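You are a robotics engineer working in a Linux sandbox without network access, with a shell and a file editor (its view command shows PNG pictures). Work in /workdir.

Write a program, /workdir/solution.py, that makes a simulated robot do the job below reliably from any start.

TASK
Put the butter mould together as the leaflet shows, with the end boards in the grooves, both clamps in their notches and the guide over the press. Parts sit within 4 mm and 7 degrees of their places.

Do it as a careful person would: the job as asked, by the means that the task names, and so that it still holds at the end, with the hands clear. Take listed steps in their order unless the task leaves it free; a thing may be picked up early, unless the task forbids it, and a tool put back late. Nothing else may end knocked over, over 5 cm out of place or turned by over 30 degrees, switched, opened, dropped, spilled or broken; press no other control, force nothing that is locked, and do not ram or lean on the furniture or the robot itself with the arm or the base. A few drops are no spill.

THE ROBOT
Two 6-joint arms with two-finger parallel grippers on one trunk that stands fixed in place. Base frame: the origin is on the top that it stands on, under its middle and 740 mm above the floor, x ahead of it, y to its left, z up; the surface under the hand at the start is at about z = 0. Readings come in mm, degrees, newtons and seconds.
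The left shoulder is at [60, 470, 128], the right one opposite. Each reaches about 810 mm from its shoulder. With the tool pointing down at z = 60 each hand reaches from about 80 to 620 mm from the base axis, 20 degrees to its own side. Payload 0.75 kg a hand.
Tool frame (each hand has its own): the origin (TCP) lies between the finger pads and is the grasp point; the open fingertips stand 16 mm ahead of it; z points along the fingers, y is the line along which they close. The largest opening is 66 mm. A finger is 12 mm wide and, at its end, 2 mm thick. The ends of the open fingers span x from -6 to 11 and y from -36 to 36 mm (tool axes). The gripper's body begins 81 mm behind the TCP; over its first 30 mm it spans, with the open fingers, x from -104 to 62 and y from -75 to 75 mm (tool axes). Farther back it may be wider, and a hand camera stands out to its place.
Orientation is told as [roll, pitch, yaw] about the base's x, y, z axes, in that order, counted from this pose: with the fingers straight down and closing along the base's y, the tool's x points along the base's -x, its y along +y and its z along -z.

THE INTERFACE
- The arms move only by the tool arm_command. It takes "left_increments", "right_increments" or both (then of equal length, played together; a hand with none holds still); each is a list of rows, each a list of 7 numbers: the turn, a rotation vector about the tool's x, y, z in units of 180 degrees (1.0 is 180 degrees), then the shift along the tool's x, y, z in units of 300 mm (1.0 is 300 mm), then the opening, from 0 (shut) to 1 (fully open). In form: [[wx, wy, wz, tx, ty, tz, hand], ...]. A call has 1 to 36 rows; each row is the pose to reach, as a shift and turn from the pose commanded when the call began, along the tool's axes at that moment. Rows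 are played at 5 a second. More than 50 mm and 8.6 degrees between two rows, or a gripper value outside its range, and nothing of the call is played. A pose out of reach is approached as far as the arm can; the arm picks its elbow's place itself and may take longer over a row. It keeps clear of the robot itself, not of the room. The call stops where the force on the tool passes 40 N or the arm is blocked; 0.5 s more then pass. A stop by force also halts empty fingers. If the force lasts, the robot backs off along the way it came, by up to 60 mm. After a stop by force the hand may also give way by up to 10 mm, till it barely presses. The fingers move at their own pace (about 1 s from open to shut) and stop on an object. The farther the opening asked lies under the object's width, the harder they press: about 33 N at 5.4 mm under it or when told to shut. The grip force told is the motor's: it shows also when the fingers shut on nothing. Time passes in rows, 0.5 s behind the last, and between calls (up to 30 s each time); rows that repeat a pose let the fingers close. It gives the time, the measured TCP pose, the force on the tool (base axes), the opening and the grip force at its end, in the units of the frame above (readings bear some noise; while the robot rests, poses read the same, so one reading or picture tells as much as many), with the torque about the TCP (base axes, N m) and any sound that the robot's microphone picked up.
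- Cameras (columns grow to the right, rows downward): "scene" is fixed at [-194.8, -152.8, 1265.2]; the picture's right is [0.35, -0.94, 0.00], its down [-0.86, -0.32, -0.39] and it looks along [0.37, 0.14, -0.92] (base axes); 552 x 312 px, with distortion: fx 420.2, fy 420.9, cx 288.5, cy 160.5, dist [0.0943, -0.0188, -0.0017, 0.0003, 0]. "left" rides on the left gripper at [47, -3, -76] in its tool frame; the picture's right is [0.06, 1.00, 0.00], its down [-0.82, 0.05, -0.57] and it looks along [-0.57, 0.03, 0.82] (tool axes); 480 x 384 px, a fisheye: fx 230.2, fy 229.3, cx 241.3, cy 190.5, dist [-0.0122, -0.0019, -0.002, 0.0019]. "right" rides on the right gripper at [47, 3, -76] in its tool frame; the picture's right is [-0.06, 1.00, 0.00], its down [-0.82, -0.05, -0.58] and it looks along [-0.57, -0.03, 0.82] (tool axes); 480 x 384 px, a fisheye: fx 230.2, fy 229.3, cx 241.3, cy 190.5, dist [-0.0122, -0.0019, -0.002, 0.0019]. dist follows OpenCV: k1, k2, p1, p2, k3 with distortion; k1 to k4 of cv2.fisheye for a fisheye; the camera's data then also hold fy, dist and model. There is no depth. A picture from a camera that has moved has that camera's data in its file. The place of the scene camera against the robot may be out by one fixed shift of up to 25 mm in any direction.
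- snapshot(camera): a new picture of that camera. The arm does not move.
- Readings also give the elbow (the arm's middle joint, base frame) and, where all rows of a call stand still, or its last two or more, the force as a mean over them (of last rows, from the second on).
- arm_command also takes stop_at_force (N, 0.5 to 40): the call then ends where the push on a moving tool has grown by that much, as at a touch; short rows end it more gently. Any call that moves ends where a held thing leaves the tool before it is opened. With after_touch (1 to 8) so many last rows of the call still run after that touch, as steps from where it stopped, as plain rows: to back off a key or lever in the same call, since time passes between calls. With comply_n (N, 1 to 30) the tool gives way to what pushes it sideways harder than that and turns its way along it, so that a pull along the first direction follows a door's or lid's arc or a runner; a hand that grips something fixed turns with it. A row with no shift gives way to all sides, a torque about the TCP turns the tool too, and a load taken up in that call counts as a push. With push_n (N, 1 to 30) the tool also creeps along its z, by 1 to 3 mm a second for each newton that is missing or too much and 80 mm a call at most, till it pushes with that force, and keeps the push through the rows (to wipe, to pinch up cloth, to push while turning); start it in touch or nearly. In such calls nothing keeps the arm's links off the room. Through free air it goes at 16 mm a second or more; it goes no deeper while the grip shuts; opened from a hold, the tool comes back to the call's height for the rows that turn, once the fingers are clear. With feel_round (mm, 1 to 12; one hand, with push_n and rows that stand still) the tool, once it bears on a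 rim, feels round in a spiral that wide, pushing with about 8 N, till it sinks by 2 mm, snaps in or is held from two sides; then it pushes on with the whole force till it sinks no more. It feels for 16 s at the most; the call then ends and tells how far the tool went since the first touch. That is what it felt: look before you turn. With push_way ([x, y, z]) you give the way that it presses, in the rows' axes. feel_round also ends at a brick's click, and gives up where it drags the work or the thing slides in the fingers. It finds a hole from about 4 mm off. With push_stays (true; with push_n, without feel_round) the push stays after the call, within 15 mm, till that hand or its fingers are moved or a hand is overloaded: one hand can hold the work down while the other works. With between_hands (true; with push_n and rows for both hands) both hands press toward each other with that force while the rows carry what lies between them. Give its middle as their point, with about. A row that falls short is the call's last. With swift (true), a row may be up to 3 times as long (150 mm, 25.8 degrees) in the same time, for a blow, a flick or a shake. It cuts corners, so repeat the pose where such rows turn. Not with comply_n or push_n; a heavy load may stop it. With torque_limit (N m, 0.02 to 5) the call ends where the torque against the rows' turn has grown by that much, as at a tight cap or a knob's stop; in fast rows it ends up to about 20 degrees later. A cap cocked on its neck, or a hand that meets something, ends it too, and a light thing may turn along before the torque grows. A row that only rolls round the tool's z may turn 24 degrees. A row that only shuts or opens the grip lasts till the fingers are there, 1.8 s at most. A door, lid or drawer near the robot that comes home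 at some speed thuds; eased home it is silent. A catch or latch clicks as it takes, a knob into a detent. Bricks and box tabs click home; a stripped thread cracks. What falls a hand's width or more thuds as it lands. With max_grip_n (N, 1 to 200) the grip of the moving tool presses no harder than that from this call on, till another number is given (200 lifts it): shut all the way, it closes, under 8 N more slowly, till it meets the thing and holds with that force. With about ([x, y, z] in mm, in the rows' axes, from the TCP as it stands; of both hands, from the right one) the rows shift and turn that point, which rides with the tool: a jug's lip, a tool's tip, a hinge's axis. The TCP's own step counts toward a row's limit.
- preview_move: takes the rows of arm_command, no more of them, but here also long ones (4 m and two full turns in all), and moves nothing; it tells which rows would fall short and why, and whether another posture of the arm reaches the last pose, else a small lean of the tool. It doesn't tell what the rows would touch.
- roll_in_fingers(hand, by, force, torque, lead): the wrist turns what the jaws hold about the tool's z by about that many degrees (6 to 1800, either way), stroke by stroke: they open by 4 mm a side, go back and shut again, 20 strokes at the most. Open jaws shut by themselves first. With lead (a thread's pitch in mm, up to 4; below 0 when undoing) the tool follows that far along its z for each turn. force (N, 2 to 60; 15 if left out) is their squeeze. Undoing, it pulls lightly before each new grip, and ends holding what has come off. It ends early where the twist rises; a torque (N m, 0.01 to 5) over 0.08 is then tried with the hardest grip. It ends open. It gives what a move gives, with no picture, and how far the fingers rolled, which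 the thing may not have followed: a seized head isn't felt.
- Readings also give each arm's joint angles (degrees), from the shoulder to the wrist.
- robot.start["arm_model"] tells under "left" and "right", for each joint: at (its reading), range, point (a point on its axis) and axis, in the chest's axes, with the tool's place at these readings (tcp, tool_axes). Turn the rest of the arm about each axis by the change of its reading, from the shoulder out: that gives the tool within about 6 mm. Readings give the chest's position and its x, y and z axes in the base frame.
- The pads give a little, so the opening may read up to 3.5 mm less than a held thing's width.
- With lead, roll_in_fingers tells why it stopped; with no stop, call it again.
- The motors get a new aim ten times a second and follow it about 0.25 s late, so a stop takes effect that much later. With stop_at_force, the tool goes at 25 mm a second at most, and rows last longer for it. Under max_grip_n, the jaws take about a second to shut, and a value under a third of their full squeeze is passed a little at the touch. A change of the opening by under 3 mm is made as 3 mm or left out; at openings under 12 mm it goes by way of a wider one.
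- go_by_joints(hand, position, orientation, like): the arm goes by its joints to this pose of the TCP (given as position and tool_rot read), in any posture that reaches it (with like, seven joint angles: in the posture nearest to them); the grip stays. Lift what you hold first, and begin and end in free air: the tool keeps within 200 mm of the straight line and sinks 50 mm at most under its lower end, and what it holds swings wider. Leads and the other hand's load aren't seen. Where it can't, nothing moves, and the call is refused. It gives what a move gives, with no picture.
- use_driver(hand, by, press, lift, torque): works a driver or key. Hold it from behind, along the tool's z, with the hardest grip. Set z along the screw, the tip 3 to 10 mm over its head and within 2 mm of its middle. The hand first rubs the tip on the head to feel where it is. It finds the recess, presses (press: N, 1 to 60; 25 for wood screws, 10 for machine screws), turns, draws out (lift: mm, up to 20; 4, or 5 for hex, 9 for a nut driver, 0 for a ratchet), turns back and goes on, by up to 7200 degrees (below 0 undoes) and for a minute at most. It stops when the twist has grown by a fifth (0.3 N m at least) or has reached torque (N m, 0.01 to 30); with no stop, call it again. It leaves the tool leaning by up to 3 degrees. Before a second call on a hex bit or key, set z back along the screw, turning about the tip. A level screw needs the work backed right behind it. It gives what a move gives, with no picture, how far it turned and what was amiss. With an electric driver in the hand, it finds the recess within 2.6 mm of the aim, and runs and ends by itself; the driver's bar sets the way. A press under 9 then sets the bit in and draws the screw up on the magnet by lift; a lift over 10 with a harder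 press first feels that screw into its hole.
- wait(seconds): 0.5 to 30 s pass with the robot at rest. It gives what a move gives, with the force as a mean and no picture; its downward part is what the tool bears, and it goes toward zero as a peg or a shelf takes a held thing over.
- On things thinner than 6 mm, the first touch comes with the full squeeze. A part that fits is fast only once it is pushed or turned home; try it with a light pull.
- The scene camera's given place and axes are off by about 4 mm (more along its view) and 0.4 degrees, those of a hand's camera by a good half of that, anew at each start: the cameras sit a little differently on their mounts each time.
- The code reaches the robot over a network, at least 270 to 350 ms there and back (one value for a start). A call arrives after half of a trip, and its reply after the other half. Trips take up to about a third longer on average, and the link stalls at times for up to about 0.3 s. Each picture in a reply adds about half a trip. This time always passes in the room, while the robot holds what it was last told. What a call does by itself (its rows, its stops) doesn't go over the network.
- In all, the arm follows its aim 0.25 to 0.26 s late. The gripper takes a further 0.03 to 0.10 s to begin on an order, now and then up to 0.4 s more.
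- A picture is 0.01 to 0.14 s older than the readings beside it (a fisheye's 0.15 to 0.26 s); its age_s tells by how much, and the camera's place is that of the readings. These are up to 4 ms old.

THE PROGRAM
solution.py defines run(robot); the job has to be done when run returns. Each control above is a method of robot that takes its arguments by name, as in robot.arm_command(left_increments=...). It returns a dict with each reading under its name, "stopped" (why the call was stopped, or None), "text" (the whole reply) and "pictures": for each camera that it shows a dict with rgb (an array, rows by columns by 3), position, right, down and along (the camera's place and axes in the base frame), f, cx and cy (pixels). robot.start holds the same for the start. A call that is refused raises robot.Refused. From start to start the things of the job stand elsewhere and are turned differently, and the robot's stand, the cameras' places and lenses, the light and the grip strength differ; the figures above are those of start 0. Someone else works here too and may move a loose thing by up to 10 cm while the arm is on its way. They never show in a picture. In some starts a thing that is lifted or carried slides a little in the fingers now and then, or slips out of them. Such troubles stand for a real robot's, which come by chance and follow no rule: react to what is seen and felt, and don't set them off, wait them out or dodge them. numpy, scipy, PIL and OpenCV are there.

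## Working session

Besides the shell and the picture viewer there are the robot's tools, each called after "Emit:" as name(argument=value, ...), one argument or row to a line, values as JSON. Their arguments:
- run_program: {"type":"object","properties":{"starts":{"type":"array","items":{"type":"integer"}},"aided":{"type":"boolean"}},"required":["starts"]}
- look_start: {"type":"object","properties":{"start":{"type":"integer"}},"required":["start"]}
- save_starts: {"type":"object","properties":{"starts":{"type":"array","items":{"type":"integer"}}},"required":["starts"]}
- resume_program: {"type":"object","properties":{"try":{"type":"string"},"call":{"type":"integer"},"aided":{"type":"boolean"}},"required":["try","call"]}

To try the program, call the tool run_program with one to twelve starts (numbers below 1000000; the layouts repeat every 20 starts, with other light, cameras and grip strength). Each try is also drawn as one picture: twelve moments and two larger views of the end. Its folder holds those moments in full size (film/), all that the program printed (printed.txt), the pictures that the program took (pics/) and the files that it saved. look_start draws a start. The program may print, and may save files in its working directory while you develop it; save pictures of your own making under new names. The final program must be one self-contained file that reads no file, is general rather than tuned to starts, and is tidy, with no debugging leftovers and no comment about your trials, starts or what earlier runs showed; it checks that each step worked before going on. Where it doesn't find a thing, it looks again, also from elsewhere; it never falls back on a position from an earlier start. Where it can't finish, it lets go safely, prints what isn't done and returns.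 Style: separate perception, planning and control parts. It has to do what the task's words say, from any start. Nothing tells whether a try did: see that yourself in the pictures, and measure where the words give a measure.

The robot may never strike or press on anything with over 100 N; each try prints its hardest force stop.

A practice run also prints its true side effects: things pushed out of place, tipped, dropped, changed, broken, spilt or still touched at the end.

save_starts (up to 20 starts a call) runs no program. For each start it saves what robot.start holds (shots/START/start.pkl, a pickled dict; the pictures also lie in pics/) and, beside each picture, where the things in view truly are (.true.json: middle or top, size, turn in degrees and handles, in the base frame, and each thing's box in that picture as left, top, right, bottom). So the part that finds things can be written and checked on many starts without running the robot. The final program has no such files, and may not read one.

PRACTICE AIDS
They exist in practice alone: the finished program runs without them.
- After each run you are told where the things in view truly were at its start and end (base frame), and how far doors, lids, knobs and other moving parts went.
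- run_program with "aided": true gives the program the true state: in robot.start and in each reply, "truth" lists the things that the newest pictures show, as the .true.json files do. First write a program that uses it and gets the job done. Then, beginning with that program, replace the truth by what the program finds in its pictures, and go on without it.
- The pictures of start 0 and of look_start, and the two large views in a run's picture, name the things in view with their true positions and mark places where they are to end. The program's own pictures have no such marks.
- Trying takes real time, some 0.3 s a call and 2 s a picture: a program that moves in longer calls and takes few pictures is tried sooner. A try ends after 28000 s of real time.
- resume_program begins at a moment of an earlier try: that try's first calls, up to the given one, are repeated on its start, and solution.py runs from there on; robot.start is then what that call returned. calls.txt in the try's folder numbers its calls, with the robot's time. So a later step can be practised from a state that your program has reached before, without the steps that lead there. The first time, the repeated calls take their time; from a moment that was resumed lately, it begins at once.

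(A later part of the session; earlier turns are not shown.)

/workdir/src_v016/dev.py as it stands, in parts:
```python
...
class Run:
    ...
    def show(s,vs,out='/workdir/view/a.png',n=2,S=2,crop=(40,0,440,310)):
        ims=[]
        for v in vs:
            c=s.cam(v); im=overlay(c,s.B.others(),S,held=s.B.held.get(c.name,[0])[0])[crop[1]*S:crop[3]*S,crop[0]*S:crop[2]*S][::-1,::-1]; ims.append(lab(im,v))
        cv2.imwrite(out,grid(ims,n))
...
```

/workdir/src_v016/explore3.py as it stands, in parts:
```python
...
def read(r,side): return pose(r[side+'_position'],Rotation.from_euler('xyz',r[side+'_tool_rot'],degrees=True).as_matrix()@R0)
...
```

```bash
cd /workdir; cat src/p8_hands.py
```

```text
# ======================================================================================
# Control: handling the things, with a look at every step
# ======================================================================================

class Hands:
    """Both arms, guided by their cameras."""

    def __init__(self, robot):
        mounts = {}
        for side in SIDES:
            camera = Camera(side, robot.start["pictures"][side])
            mounts[side] = HandMount(side, find_lens(camera, inverse(read_pose(robot.start, side)) @ camera.told))
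        self.belief = Belief({"scene": FixedMount(), **mounts})
        self.eyes = Eyes(robot, self.belief)
        self.arms = {side: Arm(robot, side, mounts[side]) for side in SIDES}
        self.camera = None                         # the newest picture of a hand
        self.gripped = {}                          # for each hand: its opening when it last shut on a thing

    def held_by(self, arm):
        return self.belief.held.get(arm.side, [None])[0]

    def carried(self, arm):
        """The pose of what an arm holds, in its tool's frame."""
        return arm.mount.lens @ self.belief.held[arm.side][1]

    # ---- getting about

    def go(self, arm, goal):
        """Take an arm to a tool pose, with the other arm out of the way."""
        for other in self.arms.values():
            if other is not arm:
                self.park(other)
        self.cross(arm, goal)

    def cross(self, arm, goal):
        """Take an arm to a tool pose, passing over everything."""
        name, below = self.held_by(arm), FINGERTIP + 4
        if name:
            points = apply(self.carried(arm), self.belief[name].shape.corners)
            below = max(-(points @ tool[2, :3]).min() for tool in (arm.tool, goal))
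        others = self.belief.others(*map(self.held_by, self.arms.values()))
        tops = [apply(body.frame, body.shape.corners)[:, 2].max() for body in others]
        near = np.linalg.norm((goal - arm.tool)[:2, 3]) < 20 and distance(arm.tool, goal)[1] < 12
        arm.travel(goal, 0.0 if near else min(max(tops + [115.0]), 215.0) + below + 22, 30.0 if name else 42.0)

    def park(self, arm):
        goal = pose(shoulder(arm.side) + (260, 20 * SIDES[arm.side], 110)) @ DOWN
        if distance(arm.tool, goal)[0] > 60:
            self.cross(arm, goal)

    # ---- looking

    def look(self, arm, wanted=None):
        """Take a picture with a hand; tells for each thing in view whether it is where it is believed."""
        self.camera = self.eyes.hand_picture(arm.side, arm.told, arm.width)
        return self.eyes.track(self.camera, wanted)

    def inspect(self, spot, range_, wanted=None, arms=None):
        """Look at a spot with an empty hand; None if no hand gets there."""
        view = viewpoint([arm for arm in arms or self.arms.values() if not self.held_by(arm)], spot, range_)
        if view is None:
            return None
        arm, tool = view
        arm.opening = FULL_OPENING
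        self.go(arm, tool)
        return self.look(arm, wanted)

    def overview(self):
        """A picture of the scene camera, with the arms out of its way."""
        for arm in self.arms.values():
            self.park(arm)
        return self.eyes.scene_picture({side: arm.joints for side, arm in self.arms.items()})

    def views_of_table(self, last=None):
        """Pictures to search for a thing, each with a point to search round: near its last place, then from all round."""
        if last is not None and self.camera is not None:
            yield self.camera, last
        scene = self.overview()
        yield scene, None
        mat = self.belief["mat"].frame if "mat" in self.belief.bodies else shift(*MAT_AREA.mean(0))
        spots = [apply(mat, (x, y, 0)) for y in (-270, 270, 0) for x in (90, -90)]
        spots.sort(key=lambda spot: scene.sample(scene.project(spot)[None, None], scene.usable)[0, 0])
        for spot in ([] if last is None else [last]) + spots:
            if self.inspect(spot, 290.0) is not None:
                yield self.camera, None

    def find_again(self, name):
        """Search for a thing till it is seen from near by."""
        belief, eyes = self.belief, self.eyes
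        for camera, around in self.views_of_table(belief[name].middle if name in belief.bodies else eyes.stood.get(name)):
            if eyes.find(camera, name, around):
                middle = belief[name].middle
                verdict = self.inspect(middle, 215.0, name)
                if verdict is None or eyes.make_sure(self.camera, name, verdict):
                    return
                eyes.mistaken.append((name, middle))
        if len(eyes.group(name)) == 1 and name in belief.bodies:
            eyes.lose(name)
        raise Trouble(f"the {name} can't be found")

    # ---- taking

    def approach(self, name, planner):
        """Bring a hand over a thing and see it there. Returns the plan, which is made anew if the thing has moved."""
        for _ in range(5):
            plan, believed = planner(), self.belief[name].frame
            if plan is None:
                raise Trouble(f"there is no way to take the {name}")
            arm = plan.lifting.arm
            arm.opening = FULL_OPENING
            self.go(arm, self.above(name, plan.lifting, 34.0))
            verdict = self.look(arm, name)
            if not self.eyes.make_sure(self.camera, name, verdict):
                self.find_again(name)
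            elif max(distance(believed, self.belief[name].frame)) < (12.0 if lean(believed) < 15 else 5.0):
                return plan
        raise Trouble(f"the {name} can't be seen well enough")

    def above(self, name, grasp, gap=None):
        """The tool's pose for a grasp, or with the fingertips a gap over the thing."""
        body = self.belief[name]
        tool = body.frame @ grasp.hold
        if gap is None:
            return tool
        rise = apply(body.frame, body.shape.corners)[:, 2].max() + gap - apply(tool, (0, 0, FINGERTIP))[2]
        return grasp.arm.raised(pose(rise * aslant(tool) * (1, 1, 0)) @ tool, rise)

    def take(self, name, grasp):
        """From over a thing: come down round it and shut the fingers on it."""
        arm, believed = grasp.arm, self.belief[name].frame
        arm.opening = grasp.opening
        arm.move(self.above(name, grasp, 12.0))
        verdict = self.look(arm, name)
        seen = self.eyes.make_sure(self.camera, name, verdict) if name in self.eyes.stood else verdict.get(name)
        if not seen or max(distance(believed, self.belief[name].frame)) > 12.0:
            raise Trouble(f"the {name} is no longer under the hand")
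        way = (self.above(name, grasp) - arm.tool)[:3, 3]
        if grasp.opening - grasp.width < 4.0:
            self.roll_on(arm, self.above(name, grasp))
        else:
            if np.linalg.norm(way - way[2] * aslant(arm.tool)) > 2.0:
                arm.move(self.above(name, grasp, 8.0))
            self.reach(arm, self.above(name, grasp))
        self.grip(name, grasp)

    def reach(self, arm, goal):
        """Move the open fingers exactly to a pose round a thing."""
        for _ in range(4):
            arm.move(goal, 6.0)
            miss = np.abs((inverse(goal) @ arm.tool)[:3, 3])
            if (miss < (2.5, 1.2, 1.5)).all() and distance(goal, arm.tool)[1] < 0.8:
                return
        if miss.max() > 5.0:
            raise Trouble(f"the {arm.side} hand's fingers don't get round the part")

    def roll_on(self, arm, goal):
        """Get the fingers round a thing that only just fits: one goes down beside it and draws it, then the other follows."""
        tip = shift(0, FULL_OPENING / 2, FINGERTIP)

        def rolled(outward, back, degrees):
            return goal @ shift(0, outward, -back) @ tip @ turn("x", degrees) @ inverse(tip)

        arm.move(rolled(4.0, 14.0, 11.0))
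        self.reach(arm, rolled(4.0, 0.0, 11.0))
        for outward, degrees in ((-2.0, 11.0), (-3.5, 4.0), (-4.0, -1.0)):
            arm.move(rolled(outward, 0.0, degrees), 3.0, touching=True)

    def grip(self, name, grasp):
        """Shut the fingers on the thing between them."""
        arm, tool = grasp.arm, grasp.arm.tool
        arm.set_opening(0.0)
        if not max(grasp.width - 5.0, 2.0) < arm.width < grasp.width + 2.5 or arm.width > FULL_OPENING - 0.5:
            raise Trouble(f"the fingers have shut to {arm.width:.0f} mm, not on the {name}")
        self.eyes.grab(arm.side, name, tool, grasp.hold)
        self.gripped[arm.side] = arm.width

    def lift(self, name, plan):
        """Take a thing, see it hang in the fingers, and hand it over if the plan says so."""
        arm = plan.lifting.arm
        self.take(name, plan.lifting)
        arm.move(arm.raised(arm.tool, LIFT), 6.0)
        self.check_hold(arm)
        if plan.offer is not None:
            self.hand_over(name, plan.lifting, plan.offer, plan.putting)

    def still_holds(self, arm):
        return arm.width > max(self.gripped[arm.side] - 5.0, 0.4 * self.gripped[arm.side])

    def check_hold(self, arm, wanted=None):
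        """Look how a thing hangs in the fingers, and where a wanted thing is."""
        if not self.still_holds(arm):
            raise Trouble(f"the {self.held_by(arm)} has slipped out")
        return self.look(arm, wanted)

    # ---- letting go

    def let_go(self, arm, room=11.0):
        """Open the fingers by so much and draw them up off whatever is between them."""
        arm.relax()
        if self.held_by(arm):
            self.eyes.release(arm.side, arm.tool)
        arm.set_opening(min(max(arm.width + room, arm.opening), FULL_OPENING))
        arm.move(arm.raised(arm.tool, 48.0), 7.0)
        arm.opening = FULL_OPENING

    def put_down(self, arm, keep_clear=()):
        """Set what an arm holds down on a free place of the mat."""
        name = self.held_by(arm)
        self.belief[name].frame = arm.tool @ self.carried(arm)
        frame = free_place(self.belief, arm, name, inverse(self.carried(arm)), keep_clear)
        if frame is None:
            raise Trouble(f"there is no free place for the {name}")
        self.go(arm, arm.raised(frame @ inverse(self.carried(arm)), LIFT + 10))
        for height in (HOVER, 7.0):
            self.check_hold(arm)
            arm.move(shift(z=height) @ frame @ inverse(self.carried(arm)), 4.0)
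        arm.move(shift(z=-3.0) @ frame @ inverse(self.carried(arm)), 2.0, touching=True)
        self.let_go(arm, min(HANDLING[kind_of(name)].release, 3 * arm.width))
        self.look(arm, name)

    def shift_base(self, plan):
        """From over the base: pinch its rim and carry it, just off the mat, to a new place."""
        arm, goal = plan.lifting.arm, plan.goal
        self.take("base", plan.lifting)
        start, hold = self.belief["base"].frame, inverse(self.carried(arm))
        level = shift(*start[:2, 3], MAT_TOP) @ turn("z", heading(start))
        for frame in [level, level, *between(level, goal, int(np.dot(distance(level, goal), (1.0, 1.5)) / 40) + 1)]:
            tool = shift(z=14.0) @ frame @ hold
            arm.move(tool, 5.0, touching=frame is not level)
            if distance(arm.tool, tool)[0] > 18.0:
                break
        frame = arm.tool @ inverse(hold)
        level = shift(*frame[:2, 3], MAT_TOP) @ turn("z", heading(frame))
        arm.move(shift(z=-3.0) @ level @ hold, 3.0, touching=True)
        self.let_go(arm, 9.0)
        self.belief.put("base", level, spread((3.0, 3.0, 0.7), (0.5, 0.5, 3.0)))

    def straighten(self, name, grasp, upright):
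        """Stand a leaning side up in its slot, by shutting the fingers round it."""
        arm, tool = grasp.arm, upright @ grasp.hold
        astride = pose(0.4 * (self.belief[name].middle - apply(upright, SHAPES["side"].middle)) * (1, 1, 0)) @ tool
        arm.opening = FULL_OPENING
        self.go(arm, arm.raised(astride, 55.0))
        arm.move(shift(z=10.0) @ astride, 5.0)
        arm.move(shift(z=10.0) @ tool, 2.0)
        arm.set_opening(grasp.width + 3.0)
        self.let_go(arm, HANDLING["side"].release)
        self.belief.attach(name, upright, "base", spread(0.8, (3.0, 0.3, 0.4), upright))

    def hand_over(self, name, giving, offer, taking):
        """Offer a held thing in a frame and take it with the other hand."""
        giver, taker = giving.arm, taking.arm
        self.go(giver, offer @ inverse(self.carried(giver)))
        self.check_hold(giver)
        taker.opening = taking.opening
        self.cross(taker, self.belief[name].frame @ taking.hold @ shift(z=-70.0))
        self.look(taker)
        taker.move(self.belief[name].frame @ taking.hold @ shift(z=-30.0))
        self.check_hold(giver)
        self.look(taker)
        self.reach(taker, self.above(name, taking))
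        self.grip(name, taking)
        del self.belief.held[giver.side]
        giver.set_opening(min(giving.opening, giving.width + 20.0))
        giver.move(giver.tool @ shift(z=-60.0))
        giver.opening = FULL_OPENING
        self.park(giver)
        self.belief.loosen([name], spread(2.0, 2.0))
        self.check_hold(taker)


class Insertion:
    """Lowers a held part into its seat, gate by gate; heights count from the seat.

    It is never pressed: where it comes to bear on something it is lifted, looked at and tried again.
    """

    TRIES = ((0, 0), (0, 0), (0, 1.1), (0, -1.1), (1.3, 0), (-1.3, 0), (0, 2.0), (0, -2.0))
    LEADS = (4.0, 6.0, 8.0)                        # so far the arm aims below the part at a gate
    BEARING = 6.5                                  # N, read when the part bears on something

    def __init__(self, hands, arm, place):
        self.hands, self.arm, self.place = hands, arm, place    # place() gives the seat's frame
        self.name = hands.held_by(arm)
        self.handling, shape = HANDLING[kind_of(self.name)], hands.belief[self.name].shape
        self.feet = np.array([(x, y, 0) for x in (shape.low[0], shape.high[0]) for y in (shape.low[1], shape.high[1])])
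        self.stance = np.eye(4)                    # how the part is meant to hang, in the seat's frame

    def tool(self, height, stance=None):
        stance = self.stance if stance is None else stance
        return self.place() @ shift(z=height) @ stance @ inverse(self.hands.carried(self.arm))

    def offsets(self):
        """How far the part's lower corners are from where they would be at height zero."""
        frame = inverse(self.place()) @ self.arm.tool @ self.hands.carried(self.arm)
        return apply(frame, self.feet) - apply(self.stance, self.feet)

    def height(self):
        return float(self.offsets()[:, 2].mean())

    def lined_up(self, factor=1.0):
        return (np.abs(self.offsets()[:, :2]).max(0) < factor * np.array(self.handling.play)).all()

    def look(self):
        """Whether the mould shows where it is believed to be."""
        return self.hands.eyes.shows_mould(self.hands.check_hold(self.arm, "base"))

    def run(self):
        self.arrive()
        for gate in self.handling.gates:
            for miss in self.TRIES:
                if self.pass_gate(gate, shift(*miss)) and (gate > self.handling.gates[-1] or self.descend(self.handling.last)):
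                    break
                self.arm.move(shift(z=gate + 12.0 - self.offsets()[:, 2].min()) @ self.arm.tool, 4.0)
                self.hands.eyes.disturb()
            else:
                raise Trouble(f"the {self.name} doesn't go in")

    def arrive(self):
        """Bring the part over its seat and see the mould under it."""
        for _ in range(3):
            self.hands.go(self.arm, self.arm.raised(self.tool(self.handling.gates[0] + HOVER), 8.0))
            if not (self.look() or self.look()):
                self.hands.find_again("base")
            elif np.abs(self.offsets()[:, :2]).max() < 20:
                return
        raise Trouble("the mould can't be seen well enough")

    def pass_gate(self, gate, miss):
        """Aim so far beside a gate and lower the part through it."""
        if self.handling.edge and gate == self.handling.gates[-1]:
            passed = self.tilt_in(gate, miss)
        else:
            self.stance = miss
            self.line_up(gate)
            passed = self.sink(gate - 5.0)
        self.stance = np.eye(4)
        self.look()
        return passed and self.offsets()[:, 2].max() < gate - 2.0

    def tilt_in(self, gate, miss):
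        """Dip one lower edge into the gap, draw it against the gap's wall, and lower the other edge."""
        tilt = self.handling.tilt

        def tilted(end, outward, degrees):
            edge = np.multiply(self.handling.edge, (end, end, 1))
            way = unit(edge * (1, 1, 0))
            return nudged(miss, np.concatenate([outward * way, math.radians(degrees) * np.cross((0, 0, 1), way)]), edge)

        end = max((-1, 1), key=lambda end: slack(self.arm.mount.joints(self.tool(gate + 10.0, tilted(end, -3.0, tilt)))))
        self.stance = tilted(end, -3.0, tilt)
        self.line_up(gate)
        if not self.sink(gate - 4.5) and self.height() > gate - 1.5:
            return False
        for self.stance in (tilted(end, 3.5, tilt), tilted(end, 2.0, 0.0)):
            self.arm.move(self.tool(gate - 6.5), 2.0 + tilt / 5, touching=True)
            self.sink(gate - 5.0)
        return True

    def line_up(self, gate):
        """Hover exactly over a gate, coming down a little with every correction."""
        if self.height() > gate + 14.0 or not self.lined_up(3.0):
            self.arm.move(self.tool(gate + 11.0), 4.0)
        for _ in range(3):
            self.look()
            if self.height() < gate - 3.0 or (self.height() < gate + 10.0 and self.lined_up(1.3)):
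                return
            for _ in range(4):
                height = self.height()
                self.arm.move(self.tool(np.clip(height - 1.5, min(max(height, gate + 3.0), gate + 4.5), gate + 8.5)), 3.0)
                if self.lined_up():
                    break

    def sink(self, height):
        """Lower the part to a height with little force; False if it comes to bear on something before."""
        for lead in self.LEADS:
            before = np.inf
            while height + 1.0 < self.height() < before - 0.6:
                before = self.height()
                self.arm.move(self.tool(max(before - lead, height + 1.5 - lead)), 2.0, touching=True)
            if self.height() <= height + 1.0 or self.arm.load > self.BEARING:
                break
        return self.height() <= height + 1.0

    def descend(self, height):
        """Lower the part between what guides it, keeping it in the middle."""
        before = np.inf
        while height + 8.0 < self.height() < before - 2.0:
            before = self.height()
            self.arm.move(self.tool(max(before - 14.0, height + 5.0)), 4.0)
            self.look()
        return self.sink(height + 1.0)
```

```bash
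cd /workdir; cat src/p9_job.py src/wrap.py src/x_drop.py src/dev.py
```

```text
# ======================================================================================
# Planning: the job, step by step
# ======================================================================================

class Job:
    SETBACKS, REPEATS = 14, 4                      # the program gives up after so many, or so many of one kind

    def __init__(self, robot):
        self.hands = Hands(robot)
        self.belief, self.eyes, self.arms = self.hands.belief, self.hands.eyes, self.hands.arms

    def missing(self):
        return [seat for seat in SEATS if seat not in self.eyes.seated]

    def run(self):
        setbacks = []
        while len(setbacks) < self.SETBACKS and max(map(setbacks.count, setbacks), default=0) < self.REPEATS:
            try:
                self.free_hands()
                self.assemble()
                break
            except Trouble as trouble:
                print("Setback:", trouble)
                setbacks.append(str(trouble))
        try:
            self.free_hands()
            for arm in self.arms.values():
                self.hands.park(arm)
        except Trouble as trouble:
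            print("The hands can't be cleared:", trouble)
        print("Not in place: " + ", ".join(self.missing()) if self.missing() else "The mould is put together.")

    def assemble(self):
        self.survey()
        if self.eyes.seated:
            self.review(self.eyes.seated)
        else:
            self.settle_base()
        while self.missing():
            self.fit_part(kind_of(self.missing()[0]))
        self.review(SEATS)

    def free_hands(self):
        """After a setback: stand down what is still held, and lift the open fingers clear."""
        for arm in self.arms.values():
            name = self.hands.held_by(arm)
            if name and name != "base":
                arm.set_opening(0.0)
                if self.hands.still_holds(arm):
                    self.hands.put_down(arm)
                else:
                    self.belief[name].frame = arm.tool @ self.hands.carried(arm)
                    self.eyes.lose(name)
            if arm.opening < FULL_OPENING or self.hands.held_by(arm):
                self.hands.let_go(arm)

    def survey(self):
        """Find the mat and every part: with the scene camera, and with the hands' what that doesn't show."""
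        camera = self.hands.overview()
        if "mat" in self.belief.bodies:
            self.eyes.take_stock(camera)
        elif not any(self.eyes.find_mat(view) for view, _ in self.hands.views_of_table()):
            raise Trouble("the mat can't be found")
        for name in [name for name in NAMES if name not in self.belief.bodies and not self.eyes.find(camera, name)]:
            self.hands.find_again(name)

    def settle_base(self):
        """See with both hands that the base stands firmly on the mat and in reach; if not, move it there."""
        belief, hands = self.belief, self.hands
        for side in ("right", "left", None, None, None, None, None):
            arms = [self.arms[side]] if side else None
            seen = hands.inspect(belief["base"].middle + (30, 0, 0), 270.0, "base", arms=arms)
            if seen is not None and not seen.get("base"):
                hands.find_again("base")
            elif side != "right":
                if workable(belief, self.arms, belief["base"].frame, SEATS, (0, -18, 18)):
                    return
                self.move_base()
        raise Trouble("the base can't be brought to a good place")

    def move_base(self):
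        """Bring the base to a workable place, or first take a part out of its way."""
        if plan_base_move(self.belief, self.arms):
            self.hands.shift_base(self.hands.approach("base", lambda: plan_base_move(self.belief, self.arms)))
            return
        clearing = plan_clearing(self.belief, self.arms)
        if clearing is None:
            raise Trouble("there is no room to move the base")
        self.set_aside(*clearing)

    def set_aside(self, name, keep_clear=()):
        """Put a part on a free place of the mat."""
        plan = self.hands.approach(name, lambda: plan_lifting(self.belief, self.arms.values(), name))
        self.hands.lift(name, plan)
        self.hands.put_down(plan.lifting.arm, keep_clear)

    def plan_fitting(self, name):
        """How to bring a part to a free seat of its kind; None if there is no way."""
        belief, arms = self.belief, list(self.arms.values())
        goals = {seat: seat_frame(belief, seat, self.eyes.seated) for seat in self.missing() if kind_of(seat) == kind_of(name)}
        planners = [plan_direct] + [plan_handover] * (lean(belief[name].frame) > 15)
        plans = [planner(belief, arms, name, goals) for planner in planners]
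        return max(filter(None, plans), key=lambda plan: lean(plan.putting.hold) - 20 * (plan.offer is not None), default=None)

    def choose_part(self, kind):
        """A part of this kind that can be fitted; if need be, things are first laid where there is more room."""
        names = [name for name in self.loose() if kind_of(name) == kind]
        names.sort(key=lambda name: name not in self.eyes.stood)
        for attempt in range(4):
            for name in names:
                if self.plan_fitting(name):
                    return name
            name = names[attempt % len(names)]
            if name in self.eyes.firm:
                self.make_room(name)
            else:
                self.hands.find_again(name)
        raise Trouble(f"there is no way to take the {names[0]} to its seat")

    def loose(self):
        return [name for name in NAMES if name in self.belief.bodies and name not in ("mat", *self.eyes.group("base"))]

    def make_room(self, name):
        """Lay a part on a free place; if the fingers can't get at it, one of its neighbours."""
        belief, body = self.belief, self.belief[name]
        gaps = {other: body.shape.gap(apply(inverse(body.frame) @ belief[other].frame, belief[other].shape.skin), 60.0)
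                for other in self.loose()}
        for other in sorted(gaps, key=gaps.get):
            if gaps[other] < 45.0 and plan_lifting(belief, self.arms.values(), other):
                return self.set_aside(other, [shift(*body.middle[:2], MAT_TOP)])
        raise Trouble(f"the fingers can't get at the {name}")

    def fit_part(self, kind):
        """Take a part of this kind and put it into a free seat."""
        hands, seated, name = self.hands, self.eyes.seated, self.choose_part(kind)
        plan = hands.approach(name, lambda: self.plan_fitting(name))
        hands.lift(name, plan)

        def place():
            return seat_frame(self.belief, plan.seat, seated) @ plan.half

        arm = plan.putting.arm
        Insertion(hands, arm, place).run()
        hands.let_go(arm, HANDLING[kind].release)
        self.eyes.seat(name, plan.seat, place())
        arm.move(arm.raised(arm.tool, 15.0))
        self.review([plan.seat] + [other for other in seated if kind == "end" and kind_of(other) == "side"], arm)

    def views_of_mould(self, arm=None):
        """Pictures that show the mould: from where an arm is, then from over its middle and from beyond its ends."""
        hands = self.hands
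        if arm and self.eyes.shows_mould(hands.look(arm, "base")):
            yield hands.camera
        for along in (0.0, 110.0, -110.0):
            verdict = hands.inspect(apply(self.belief["base"].frame, (along, 0, 70)), 175.0, "base")
            if verdict is not None and self.eyes.shows_mould(verdict):
                yield hands.camera
            elif verdict is not None:
                hands.find_again("base")

    def review(self, seats, arm=None):
        """See that the parts sit right in these seats; put right the first one that doesn't."""
        doubtful = {seat: [] for seat in seats}
        for camera in self.views_of_mould(arm):
            for seat, sightings in list(doubtful.items()):
                sightings += filter(None, [self.eyes.examine(camera, seat)])
                if sightings:
                    merits, share = sum(merits for merits, _ in sightings), max(share for _, share in sightings)
                    if share > Eyes.PRESENT and merits[0] > merits[1:].max() + Eyes.SURPRISE:
                        del doubtful[seat]
            if not doubtful:
                return
        for seat in (seat for seat in SEATS if len(doubtful.get(seat, ())) >= 2):
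            merits, share = sum(merits for merits, _ in doubtful[seat]), max(share for _, share in doubtful[seat])
            if share < Eyes.PRESENT or merits.max() > merits[0] + Eyes.SURPRISE:
                self.put_right(seat, ways_to_sit(kind_of(seat))[merits.argmax()] if share > Eyes.PRESENT else None)
                raise Trouble(f"the part in the seat {seat} didn't sit right")

    def put_right(self, seat, way):
        """Stand up a side that leans; otherwise take off what came after the part, so that it is fitted anew."""
        belief, seated = self.belief, self.eyes.seated
        name = seated[seat]
        if way is not None:
            belief.attach(name, belief["base"].frame @ SEATS[seat] @ way, "base", spread(1.0, 1.5))
            if lean(way) > 12:
                upright = seat_frame(belief, seat, seated)
                self.hands.straighten(name, plan_straightening(self.arms.values(), upright), upright)
                return
        while seat in seated:
            _, part = seated.popitem()
            if part != name:
                self.set_aside(part)
        if way is None:
            self.eyes.lose(name)


def run(robot):
    Job(robot).run()


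# ---- development wrapper
import pickle, time, traceback
_run = run
_KIND = {'butter mould base':'base','long mould side':'side','mould end board':'end','mould clamp':'clamp','butter press':'press','press guide':'guide','butter mould board':'mat'}
class _Log:
    def __init__(s, robot): s.r = robot; s.start = robot.start; s.log = [("start", {}, robot.start)]; s.Refused = robot.Refused; s.t = 0
    def __getattr__(s, k):
        def f(**kw):
            r = getattr(s.r, k)(**kw); s.log.append((k, kw, r)); s.t = r.get("time", s.t)
            if r.get("stopped") or "out of reach" in r.get("text", ""): print("   TEXT", r["text"][:400].replace("\n", " | "))
            return r
        return f
def _things(r):
    t = r.get('truth') or []
    return t['things'] if isinstance(t, dict) else t
def _truth(L, B, name):
    c = [t for t in _things(L.log[-1][2]) if _KIND.get(t['name']) == kind_of(name)]
    mat = [t for t in _things(L.start) if _KIND.get(t['name']) == 'mat']
    if not c or not mat or name not in B.bodies: return ''
    G = shift(*mat[0]['centre'][:2]) @ turn('z', wrap(mat[0]['yaw'] + 90, 180)) @ inverse(shift(*B['mat'].frame[:2, 3]) @ turn('z', heading(B['mat'].frame)))
    p = apply(G @ B[name].frame, (0, 0, B[name].shape.high[2] / 2)); t = min(c, key=lambda t: np.linalg.norm(t['centre'] - p))
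    return f"{p - t['centre']} {lean(B[name].frame):.1f}/{t['tilt']}"
def _trace(L):
    np.set_printoptions(precision=1, suppress=True, linewidth=200)
    look, follow, opening = Hands.look, Arm.follow, Arm.set_opening
    def tlook(self, arm, wanted=None):
        B = self.belief; before = inverse(B['mat'].frame) @ arm.tool; pre = (B.save(), set(self.eyes.firm), dict(self.eyes.seated), wanted, dict(self.eyes.last_told)); t0 = time.process_time()
        v = look(self, arm, wanted); L.views.append((len(L.log) - 1, B.save(), arm.width, pre)); h = ""
        for n in (wanted, self.held_by(arm)):
            if n: h += f" |{n} <{self.eyes.match.get(n,0):.2f}> {_truth(L, B, n)}"
        if arm.side in B.held:
            g = inverse(self.carried(arm)); h += f" hold {g[:3,3]} {Rotation.from_matrix((g@inverse(DOWN))[:3,:3]).as_euler('xyz',degrees=True)}"
        print(f"  #{len(L.log)-1} v{len(L.views)-1} t{L.t:.0f} {arm.side[0]} {time.process_time()-t0:.1f}s d{twist_between(before,inverse(B['mat'].frame)@arm.tool)[:3]}", " ".join(k.upper().replace(" ","") for k, x in v.items() if not x), h, flush=True)
        return v
    def tfollow(self, path, touching=False):
        follow(self, path, touching); t = twist_between(self.mount.tool(path[-1]), self.tool); r = L.log[-1][2]
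        print(f"    #{len(L.log)-1} {self.side[0]} n{len(path)}{'T' if touching else ''} at{self.tool[:3,3]} miss{t[:3]}{np.degrees(t[3:])} F{np.array(r[self.side+'_wrist_force'])} w{self.width}", flush=True)
    def topen(self, o):
        opening(self, o); print(f"    #{len(L.log)-1} opening {o:.0f} -> {self.width} f{L.log[-1][2][self.side+'_gripper_force']} at{self.tool[:3,3]}")
    Hands.look, Arm.follow, Arm.set_opening = tlook, tfollow, topen
    examine = Eyes.examine
    def texamine(self, camera, seat):
        r = examine(self, camera, seat); n = self.seated[seat]
        print(f"{n}: examined q{r[1] if r else 0:.2f} margin {r[0][0] - r[0][1:].max() if r else 0:.0f}"); return r
    Eyes.examine = texamine
    find = Eyes.find
    def tfind(self, camera, name, *a):
        t0 = time.process_time(); r = find(self, camera, name, *a); B = self.belief
        print(f"== find {name} {camera.name} #{len(L.log)-1} {r} {time.process_time()-t0:.0f}s", (f"q{self.match[name]:.2f} {apply(inverse(B['mat'].frame), B[name].middle)} lean {lean(B[name].frame):.0f} " + _truth(L, B, name)) if r else ""); return r
    Eyes.find = tfind
    for cls, names in ((Job, "fit_part move_base set_aside put_right"), (Hands, "find_again shift_base straighten take put_down hand_over roll_on"), (Insertion, "pass_gate sink descend line_up")):
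        for name in names.split():
            if hasattr(cls, name):
                def make(name, f, cls):
                    def g(self, *a, **k):
                        if cls is not Insertion: print("==", name, [x for x in a if isinstance(x, str)], flush=True)
                        r = f(self, *a, **k)
                        if cls is Insertion: o = self.offsets(); print("   --", name, a[:1], a[1][:2, 3] if len(a) > 1 else "", r, "off", o.mean(0), "ends", o[:2].mean(0), o[2:].mean(0), flush=True)
                        return r
                    return g
                setattr(cls, name, make(name, getattr(cls, name), cls))
import builtins, sys
_out = open("trace.txt", "w") if "/workdir/src" not in sys.path else sys.stdout
def print(*a, **k):
    k.pop("flush", 0); builtins.print(*a, file=_out, flush=True)
    if isinstance(a[0], str) and a[0].startswith(("Setback", "The ", "Not in")): builtins.print(*a)
def run(robot):
    L = _Log(robot); L.views = []; _trace(L)
    try:
        _run(L)
    except Exception:
        traceback.print_exc(file=sys.stdout); print(traceback.format_exc())
    finally:
        if type(robot).__name__ != "Replay": pickle.dump((L.log, L.views), open("log.pkl", "wb"))

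# ---- development: let parts fall on their way to the mould
class _Dropper(_Log):
    job = None
    def arm_command(s, **kw):
        (key, rows), = kw.items(); call = _Log.__getattr__(s, "arm_command")
        arm = s.job.arms[key.split("_")[0]]; name = s.job.hands.held_by(arm)
        if len(s.log) > 700: raise SystemError("too long")
        if name in s.drops and len(rows) > 12 and rows[0][6] == 0:
            s.drops.remove(name); k = min(int(2 + s.rng.random() * (len(rows) - 6)), 27); o = min((arm.width + 22) / 66, 1.0)
            rows = rows[:k] + [r[:6] + [o] for r in rows[k:k + 2] + 2 * rows[k + 1:k + 2]] + 4 * [rows[k + 1][:6] + [0.0]]
            print("== DROP", name, "at row", k); r = dict(call(**{key: rows})); r["stopped"] = "DROP " + name
            return r
        return call(**kw)
def run(robot):
    L = _Dropper(robot); L.views = []; _trace(L)
    L.rng = np.random.default_rng(int(abs(robot.start["left_position"][0]) * 10 + abs(robot.start["right_position"][1]) * 1000) + _SEED)
    L.drops = [str(L.rng.choice(NAMES[2:4])), str(L.rng.choice(NAMES[4:6])), str(L.rng.choice(NAMES[6:] + NAMES[8:]))]
    try:
        L.job = Job(L); L.job.run()
    except Exception:
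        traceback.print_exc(file=sys.stdout); print(traceback.format_exc())
    finally:
        if type(robot).__name__ != "Replay": pickle.dump((L.log, L.views), open("log.pkl", "wb"))
import sys,time,pickle,json,glob; sys.path.insert(0,'/workdir/src')
from viewer import grid,lab,pics
for _f in sorted(glob.glob('/workdir/src/p[0-9]_*.py')): exec(compile(open(_f).read(),_f,'exec'))
np.set_printoptions(linewidth=220,suppress=True,precision=2)
KIND={'butter mould base':'base','long mould side':'side','mould end board':'end','mould clamp':'clamp','butter press':'press','press guide':'guide','butter mould board':'mat'}
def truth_frames(things):
    out={}; n={}
    for t in sorted(things,key=lambda t:abs(t['centre'][1])):
        k=KIND.get(t['name'])
        if not k: continue
        n[k]=n.get(k,0)+1; name=k+(' %d'%n[k] if k in('side','end','clamp') else '')
        yaw=t['yaw']+(90 if k in('end','clamp','guide','mat') else 0)
        F=shift(*t['centre'])@turn('z',yaw)
        if t['tilt']>45: F=F@turn('x',t['tilt'])
        out[name]=F@shift(z=-(11.5 if k=='mat' else SHAPES[k].high[2]/2))
    return out
def shot(n):
    s=pickle.load(open(f'/workdir/shots/{n}/start.pkl','rb')); return s,truth_frames(json.load(open(f'/workdir/shots/{n}/pics/000_scene.true.json'))['things'])
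def overlay(cam,bodies,S=2,rgb=None,held=None):
    im=cv2.resize(np.ascontiguousarray(np.clip(cam.rgb if rgb is None else rgb,0,255)[...,::-1].astype(np.uint8)),None,fx=S,fy=S,interpolation=cv2.INTER_CUBIC)
    m=cv2.resize(cam.usable,None,fx=S,fy=S,interpolation=cv2.INTER_NEAREST); im[m==0]=im[m==0]*.75+[30,0,30]
    for b in bodies:
        o=Outline(cam,b,bodies,held=b.name==held)
        if o.count:
            o.search(cam,3)
            for p,m in zip(o.pixels,o.match()): cv2.circle(im,(int((p[0]+.5)*S),int((p[1]+.5)*S)),1,(255,0,0) if m>.5 else (0,0,255),-1)
    return im
class Run:
        s.log,s.views=pickle.load(open(f'/workdir/runs/{path}/log.pkl','rb')); s.start=s.log[0][2]
        class R: start=s.start
        s.job=Job(R); s.B=s.job.belief; s.E=s.job.eyes
    def cam(s,v):
        i,saved,w=s.views[v][:3]; s.B.restore(saved); (name,p),=s.log[i][2]['pictures'].items()
        c=Camera(name,p); j=i
        while s.log[j][0]=='snapshot': j-=1
        c.told=read_pose(s.log[j][2],name); keep=s.B.save(); s.job.eyes.prepare(c,w); s.B.restore(keep); s.B.aim(c); return c
    def things(s,i):
        while 'truth' not in s.log[i][2]: i-=1
        t=s.log[i][2]['truth']; return t['things'] if isinstance(t,dict) else t
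    def show(s,vs,out='/workdir/view/a.png',n=2,S=2,crop=(40,0,440,310)):
        ims=[]
        for v in vs:
            c=s.cam(v); im=overlay(c,s.B.others(),S,held=s.B.held.get(c.name,[0])[0])[crop[1]*S:crop[3]*S,crop[0]*S:crop[2]*S][::-1,::-1]; ims.append(lab(im,v))
        cv2.imwrite(out,grid(ims,n))
def pe(F): return np.r_[F[:3,3],Rotation.from_matrix(F[:3,:3]).as_euler('xyz',degrees=True)]
def sd(B,n): return np.sqrt(np.diag(B.doubt)[B.rows[n]])*[1,1,1,57.3,57.3,57.3]
```

```bash
cd /workdir/runs/018_start60; ls; grep -n "DROP guide" trace.txt; awk '/fit_part \[.guide/{f=1} f' trace.txt | cut -c1-230 | tail -90
```

```text
calls.txt
film
film.png
log.pkl
pics
printed.txt
solution.py
trace.txt
467:== DROP guide at row 12
468:Setback: the left arm was stopped: DROP guide
    #358 l n14 at[433.  157.3  88.3] miss[ 0.3 -0.6 -0.2][-0.   0.   0.1] F[ 1.1 -0.1  4.5] w65.9
  #359 v102 t876 l 1.1s d[ 0.1 -0.1 -0.3] CLAMP2  |guide <0.91> [ 1.7 -1.  -0.4] 0.5/0
== find guide left #359 False 0s 
== take ['guide']
    #360 l n3 at[432.3 157.8  67.1] miss[-0.6 -0.1  0.3][-0.1  0.1  0. ] F[ 0.7 -0.9  2.3] w65.9
  #361 v103 t880 l 0.4s d[-0.4 -0.2  0.1]   |guide <0.89> [ 1.5 -1.2 -0.3] 0.5/0
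== find guide left #361 False 1s 
    #362 l n5 at[433.3 157.4  41.2] miss[ 0.4 -0.2 -0.8][ 0.1 -0.   0.3] F[1.3 0.6 2.7] w65.9
    #363 opening 0 -> 46.9 f27.9 at[433.  157.5  40.3]
    #364 l n6 at[431.2 158.7  68.7] miss[-1.8  1.2 -3.6][ 0.2  0.5 -0.5] F[ 0.8 -0.9 -6.3] w46.9
  #365 v104 t889 l 0.4s d[ 0.2 -0.1 -0. ]   |guide <0.86> [ 0.9 -1.2 -0.9] 0.6/0 hold [ 1.7 -0.  29.5] [ -0.5  -5.7 179.9]
== DROP guide at row 12
Setback: the left arm was stopped: DROP guide
    #367 opening 0 -> 0.0 f21.9 at[331.9  57.4 186.7]
    #369 opening 11 -> 11.0 f0.1 at[332.   57.2 186.7]
    #370 l n7 at[333.7  55.3 229.9] miss[ 1.7 -1.9 -4.8][0.3 0.2 0.1] F[-7.3 11.5 -6.3] w11.0
    #371 l n22 at[319.9 449.  238.4] miss[-0.1 -1.   0.4][ 0.4 -0.7 -0.1] F[ 7.6 -0.1  3.9] w65.4
== find guide scene #372 True 4s q0.88 [105.7  85.9  24.8] lean 0 [-0.3 -0.1 -0.2] 0.3/180
    #373 l n20 at[244.6  10.4 177.6] miss[ 1.2  1.6 -1.7][ 0.5  0.7 -0. ] F[-3.   9.1 -1.9] w65.4
  #374 v105 t919 l 1.0s d[-0.1  0.4 -0.2]   |base <0.84> [-0.6 -0.2 -0.1] 0.6/1
side 1: examined q0.68 margin 2
side 2: examined q0.93 margin 12
end 1: examined q0.85 margin 1
end 2: examined q0.97 margin 7
clamp 1: examined q0.84 margin 11
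clamp 2: examined q0.91 margin 18
press: examined q0.74 margin 8
    #375 l n6 at[141.1  -3.8 178.9] miss[3.8 2.8 1.1][ 0.  -0.   0.2] F[-2.1 12.3 -3.4] w65.4
  #376 v106 t925 l 1.5s d[-0.1  0.1  0.5]   |base <0.85> [-0.3  0.2  0. ] 0.6/1
side 1: examined q0.83 margin 5
end 1: examined q0.99 margin 9
== fit_part ['guide']
    #377 l n15 at[418.3  93.9  85.9] miss[-1.1 -4.1 -1.3][ 0.1  0.2 -0.4] F[ 1.  -0.8  3.1] w65.4
  #378 v107 t933 l 0.8s d[-0.   0.9  1.4]   |guide <0.65> [-0.4  2.7 -4. ] 0.6/180
== find guide left #378 False 1s 
== take ['guide']
    #379 l n4 at[426.2 101.1  60.7] miss[-0.9 -1.6 -2.8][-0.  -0.  -0.2] F[ 2.7 -2.8  2.5] w65.4
  #380 v108 t937 l 0.6s d[ 0.1  0.7 -0.7]   |guide <0.79> [  0.7   1.8 -10.6] 0.7/180
== find guide left #380 False 1s 
    #381 l n5 at[429.3 101.1  33.5] miss[ 1.1 -0.8  1.8][-0.2 -0.1 -0.3] F[ 0.8 -0.9  3.4] w65.4
    #382 l n1 at[428.4 101.8  31.6] miss[ 0.2 -0.1 -0.1][-0.1  0.1  0.4] F[ 1.3 -1.1  2.5] w65.4
    #383 opening 0 -> 46.9 f28.2 at[428.3 101.9  31.3]
    #384 l n6 at[427.4 103.4  60.8] miss[-0.9  1.5 -2.5][0.6 0.3 0.5] F[ 1.6 -0.9 -5.8] w46.9
  #385 v109 t948 l 0.4s d[0.1 0.  0.3]   |guide <0.78> [ -0.    1.7 -10.4] 0.9/179 hold [ 1.4  0.  30.4] [   0.    -5.3 -179.5]
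    #386 l n18 at[245.4   5.3 181.3] miss[1.9 0.1 2.8][-0.4 -0.2 -0.2] F[  4.5 -13.7   3.4] w46.9
  #387 v110 t954 l 2.1s d[-0.4 -1.2 -0.9] PRESS  |base <0.90> [-0.8 -0.1  0. ] 0.7/1 |guide <0.75> [  0.7   0.6 -11.3] 1.7/179 hold [ 1.1 -0.  30.7] [  -0.2   -4.6 -179.4]
    #388 l n5 at[244.1   6.3 164.1] miss[-0.1  1.4  0.4][-0.3 -0.  -0. ] F[ 0.8 -2.8  3.6] w46.9
  #389 v111 t958 l 2.1s d[ 0.2  0.4 -0.1]   |base <0.86> [-0.8  0.4 -0. ] 0.7/1 |guide <0.72> [  0.8   1.5 -10.6] 0.8/178 hold [ 1.3 -0.1 30.6] [  -0.3   -5.  -179.4]
    #390 l n2 at[244.5   6.5 162.1] miss[0.6 1.1 1.1][ 0.  -0.1 -0.1] F[ 0.3 -2.3  3.7] w46.9
    #391 l n1 at[243.4   5.5 161.1] miss[-0.5  0.2  0.5][ 0.  -0.2 -0. ] F[-0.9  1.2  3.1] w46.9
  #392 v112 t964 l 1.8s d[0.1 0.2 0.3]   |base <0.86> [-0.7  0.6 -0.1] 0.8/1 |guide <0.73> [ -0.    1.5 -11.1] 0.7/178 hold [ 1.3 -0.  30.5] [  -0.2   -5.1 -179.4]
   -- line_up (35.0,)  None off [ 0.2  0.7 44. ] ends [ 0.2  0.8 43.9] [ 0.2  0.6 44. ]
    #393 l n3T at[243.5   5.3 158.2] miss[-0.7 -0.2  0.8][ 0.1  0.1 -0.1] F[ 0.9 -1.9  3.3] w46.9
    #394 l n3T at[243.6   5.4 154.1] miss[-0.6 -0.1 -0.1][ 0.1  0.1 -0.2] F[ 1.  -1.7  3.2] w46.9
    #395 l n3T at[243.7   5.4 150.5] miss[-0.6 -0.2  0.4][-0.   0.1 -0.1] F[ 0.7 -1.1  3.3] w46.9
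    #396 l n3T at[243.4   5.  147.5] miss[-0.9 -0.6  1. ][ 0.1  0.1 -0.1] F[-0.2 -0.6  2.7] w46.9
   -- sink (30.0,)  True off [-0.6  1.  30. ] ends [-0.6  1.1 30. ] [-0.6  0.9 30.1]
  #397 v113 t974 l 1.6s d[0.1 0.2 0. ]   |base <0.85> [-0.7  0.7 -0.1] 0.8/1 |guide <0.76> [ -0.1   1.9 -11. ] 0.5/178 hold [ 1.3 -0.  30.5] [  -0.    -5.1 -179.5]
   -- pass_gate (35.0,) [0. 0.] True off [-0.3  0.9 30.1] ends [-0.3  1.  30.1] [-0.3  0.8 30. ]
    #398 l n2 at[244.2   4.3 141.8] miss[-0.  -1.2  1.4][-0.   0.1 -0.1] F[ 0.7 -0.3  3.6] w46.9
  #399 v114 t978 l 1.1s d[-0.2 -0.1 -0.2]   |base <0.85> [-0.5  0.6 -0.1] 0.8/1 |guide <0.74> [  0.6   2.  -10.9] 0.7/178 hold [ 1.3 -0.  30.6] [  -0.    -4.9 -179.5]
    #400 l n2 at[243.8   4.6 138.2] miss[-0.7 -0.1  0.3][-0.1  0.1 -0.1] F[ 0.6 -0.8  3.6] w46.9
  #401 v115 t981 l 1.8s d[ 0.1 -0.1  0.1]   |base <0.86> [-0.6  0.5 -0.1] 0.8/1 |guide <0.77> [  0.4   1.3 -11.4] 1.0/178 hold [ 1.2 -0.1 30.7] [  -0.3   -4.7 -179.5]
   -- line_up (12.0,)  None off [-0.1  0.5 20.8] ends [-0.1  0.6 21.1] [-0.1  0.4 20.4]
    #402 l n3T at[244.1   4.5 134.5] miss[-0.4  0.1  0.2][-0.3 -0.1 -0.1] F[ 0.6 -1.2  3. ] w46.9
    #403 l n3T at[243.8   4.3 130.3] miss[-0.8 -0.1 -0.2][-0.4 -0.1 -0. ] F[-0.1 -1.8  3.1] w46.9
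    #404 l n3T at[243.7   4.9 125.4] miss[-0.9  0.5 -0.9][-0.3 -0.1 -0.1] F[ 0.3 -1.5  3.5] w46.9
   -- sink (7.0,)  True off [0.4 0.9 7.9] ends [0.4 1.  8.2] [0.4 0.7 7.5]
  #405 v116 t989 l 1.9s d[-0.1  0.1 -0.1]   |base <0.85> [-0.6  0.6 -0.1] 0.9/1 |guide <0.68> [  0.2   1.8 -11.6] 1.7/178 hold [ 0.9 -0.1 30.9] [  -0.7   -3.9 -179.5]
   -- pass_gate (12.0,) [0. 0.] True off [-0.5  0.7  7.5] ends [-0.5  0.8  8.7] [-0.5  0.6  6.3]
    #406 l n4T at[244.7   5.6 120.4] miss[ 0.1  0.7 -0.9][-0.2 -0.1  0.2] F[-4.8  9.5 -0.5] w46.9
   -- sink (3.5,)  True off [ 0.6 -0.1  2.6] ends [ 0.6 -0.4  2.8] [0.6 0.1 2.4]
   -- descend (2.5,)  True off [ 0.6 -0.1  2.6] ends [ 0.6 -0.4  2.8] [0.6 0.1 2.4]
    #408 opening 58 -> 57.9 f0.1 at[244.9   5.1 120.3]
    #409 l n7 at[244.2   6.1 166.4] miss[-0.7  1.  -1.9][-0.   0.2 -0.1] F[ 0.6 -1.2 -4.1] w57.9
    #410 l n2 at[245.1   5.9 181.8] miss[ 1.  -0.3  0.4][-0.2 -0.2  0.4] F[ 0.6 -0.6 -4.2] w65.9
  #411 v117 t1001 l 1.2s d[-0.1 -0.2  0.1]   |base <0.89> [-0.7  0.5 -0. ] 0.9/1
guide: examined q0.80 margin 5
    #412 l n6 at[243.1   8.8 181.2] miss[ 0.  -0.5  1.6][-0.2  0.1 -0.1] F[  4.5 -10.7   1.9] w65.9
  #413 v118 t1005 l 1.4s d[0.1 0.1 0. ]   |base <0.83> [-0.7  0.3  0. ] 0.9/1
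side 1: examined q0.63 margin 4
side 2: examined q0.87 margin 9
end 2: examined q0.98 margin 8
end 1: examined q0.92 margin 3
clamp 2: examined q0.90 margin 17
clamp 1: examined q0.81 margin 12
press: examined q0.79 margin 5
guide: examined q0.76 margin 7
    #414 l n20 at[320.  449.7 238.9] miss[ 0.  -0.3  0.9][ 0.5 -0.5 -0. ] F[ 6.  -0.5  1.6] w65.9
The mould is put together.
```

```bash
cd /workdir; export OMP_NUM_THREADS=1; cat > /tmp/a.py <<'E'
exec(open('/workdir/src/dev.py').read())
R=Run('018_start60'); R.show([103,107,108,109,117,118],n=3,S=2,crop=(70,20,410,300))
E
python3 /tmp/a.py
```

```text
(no output)
```

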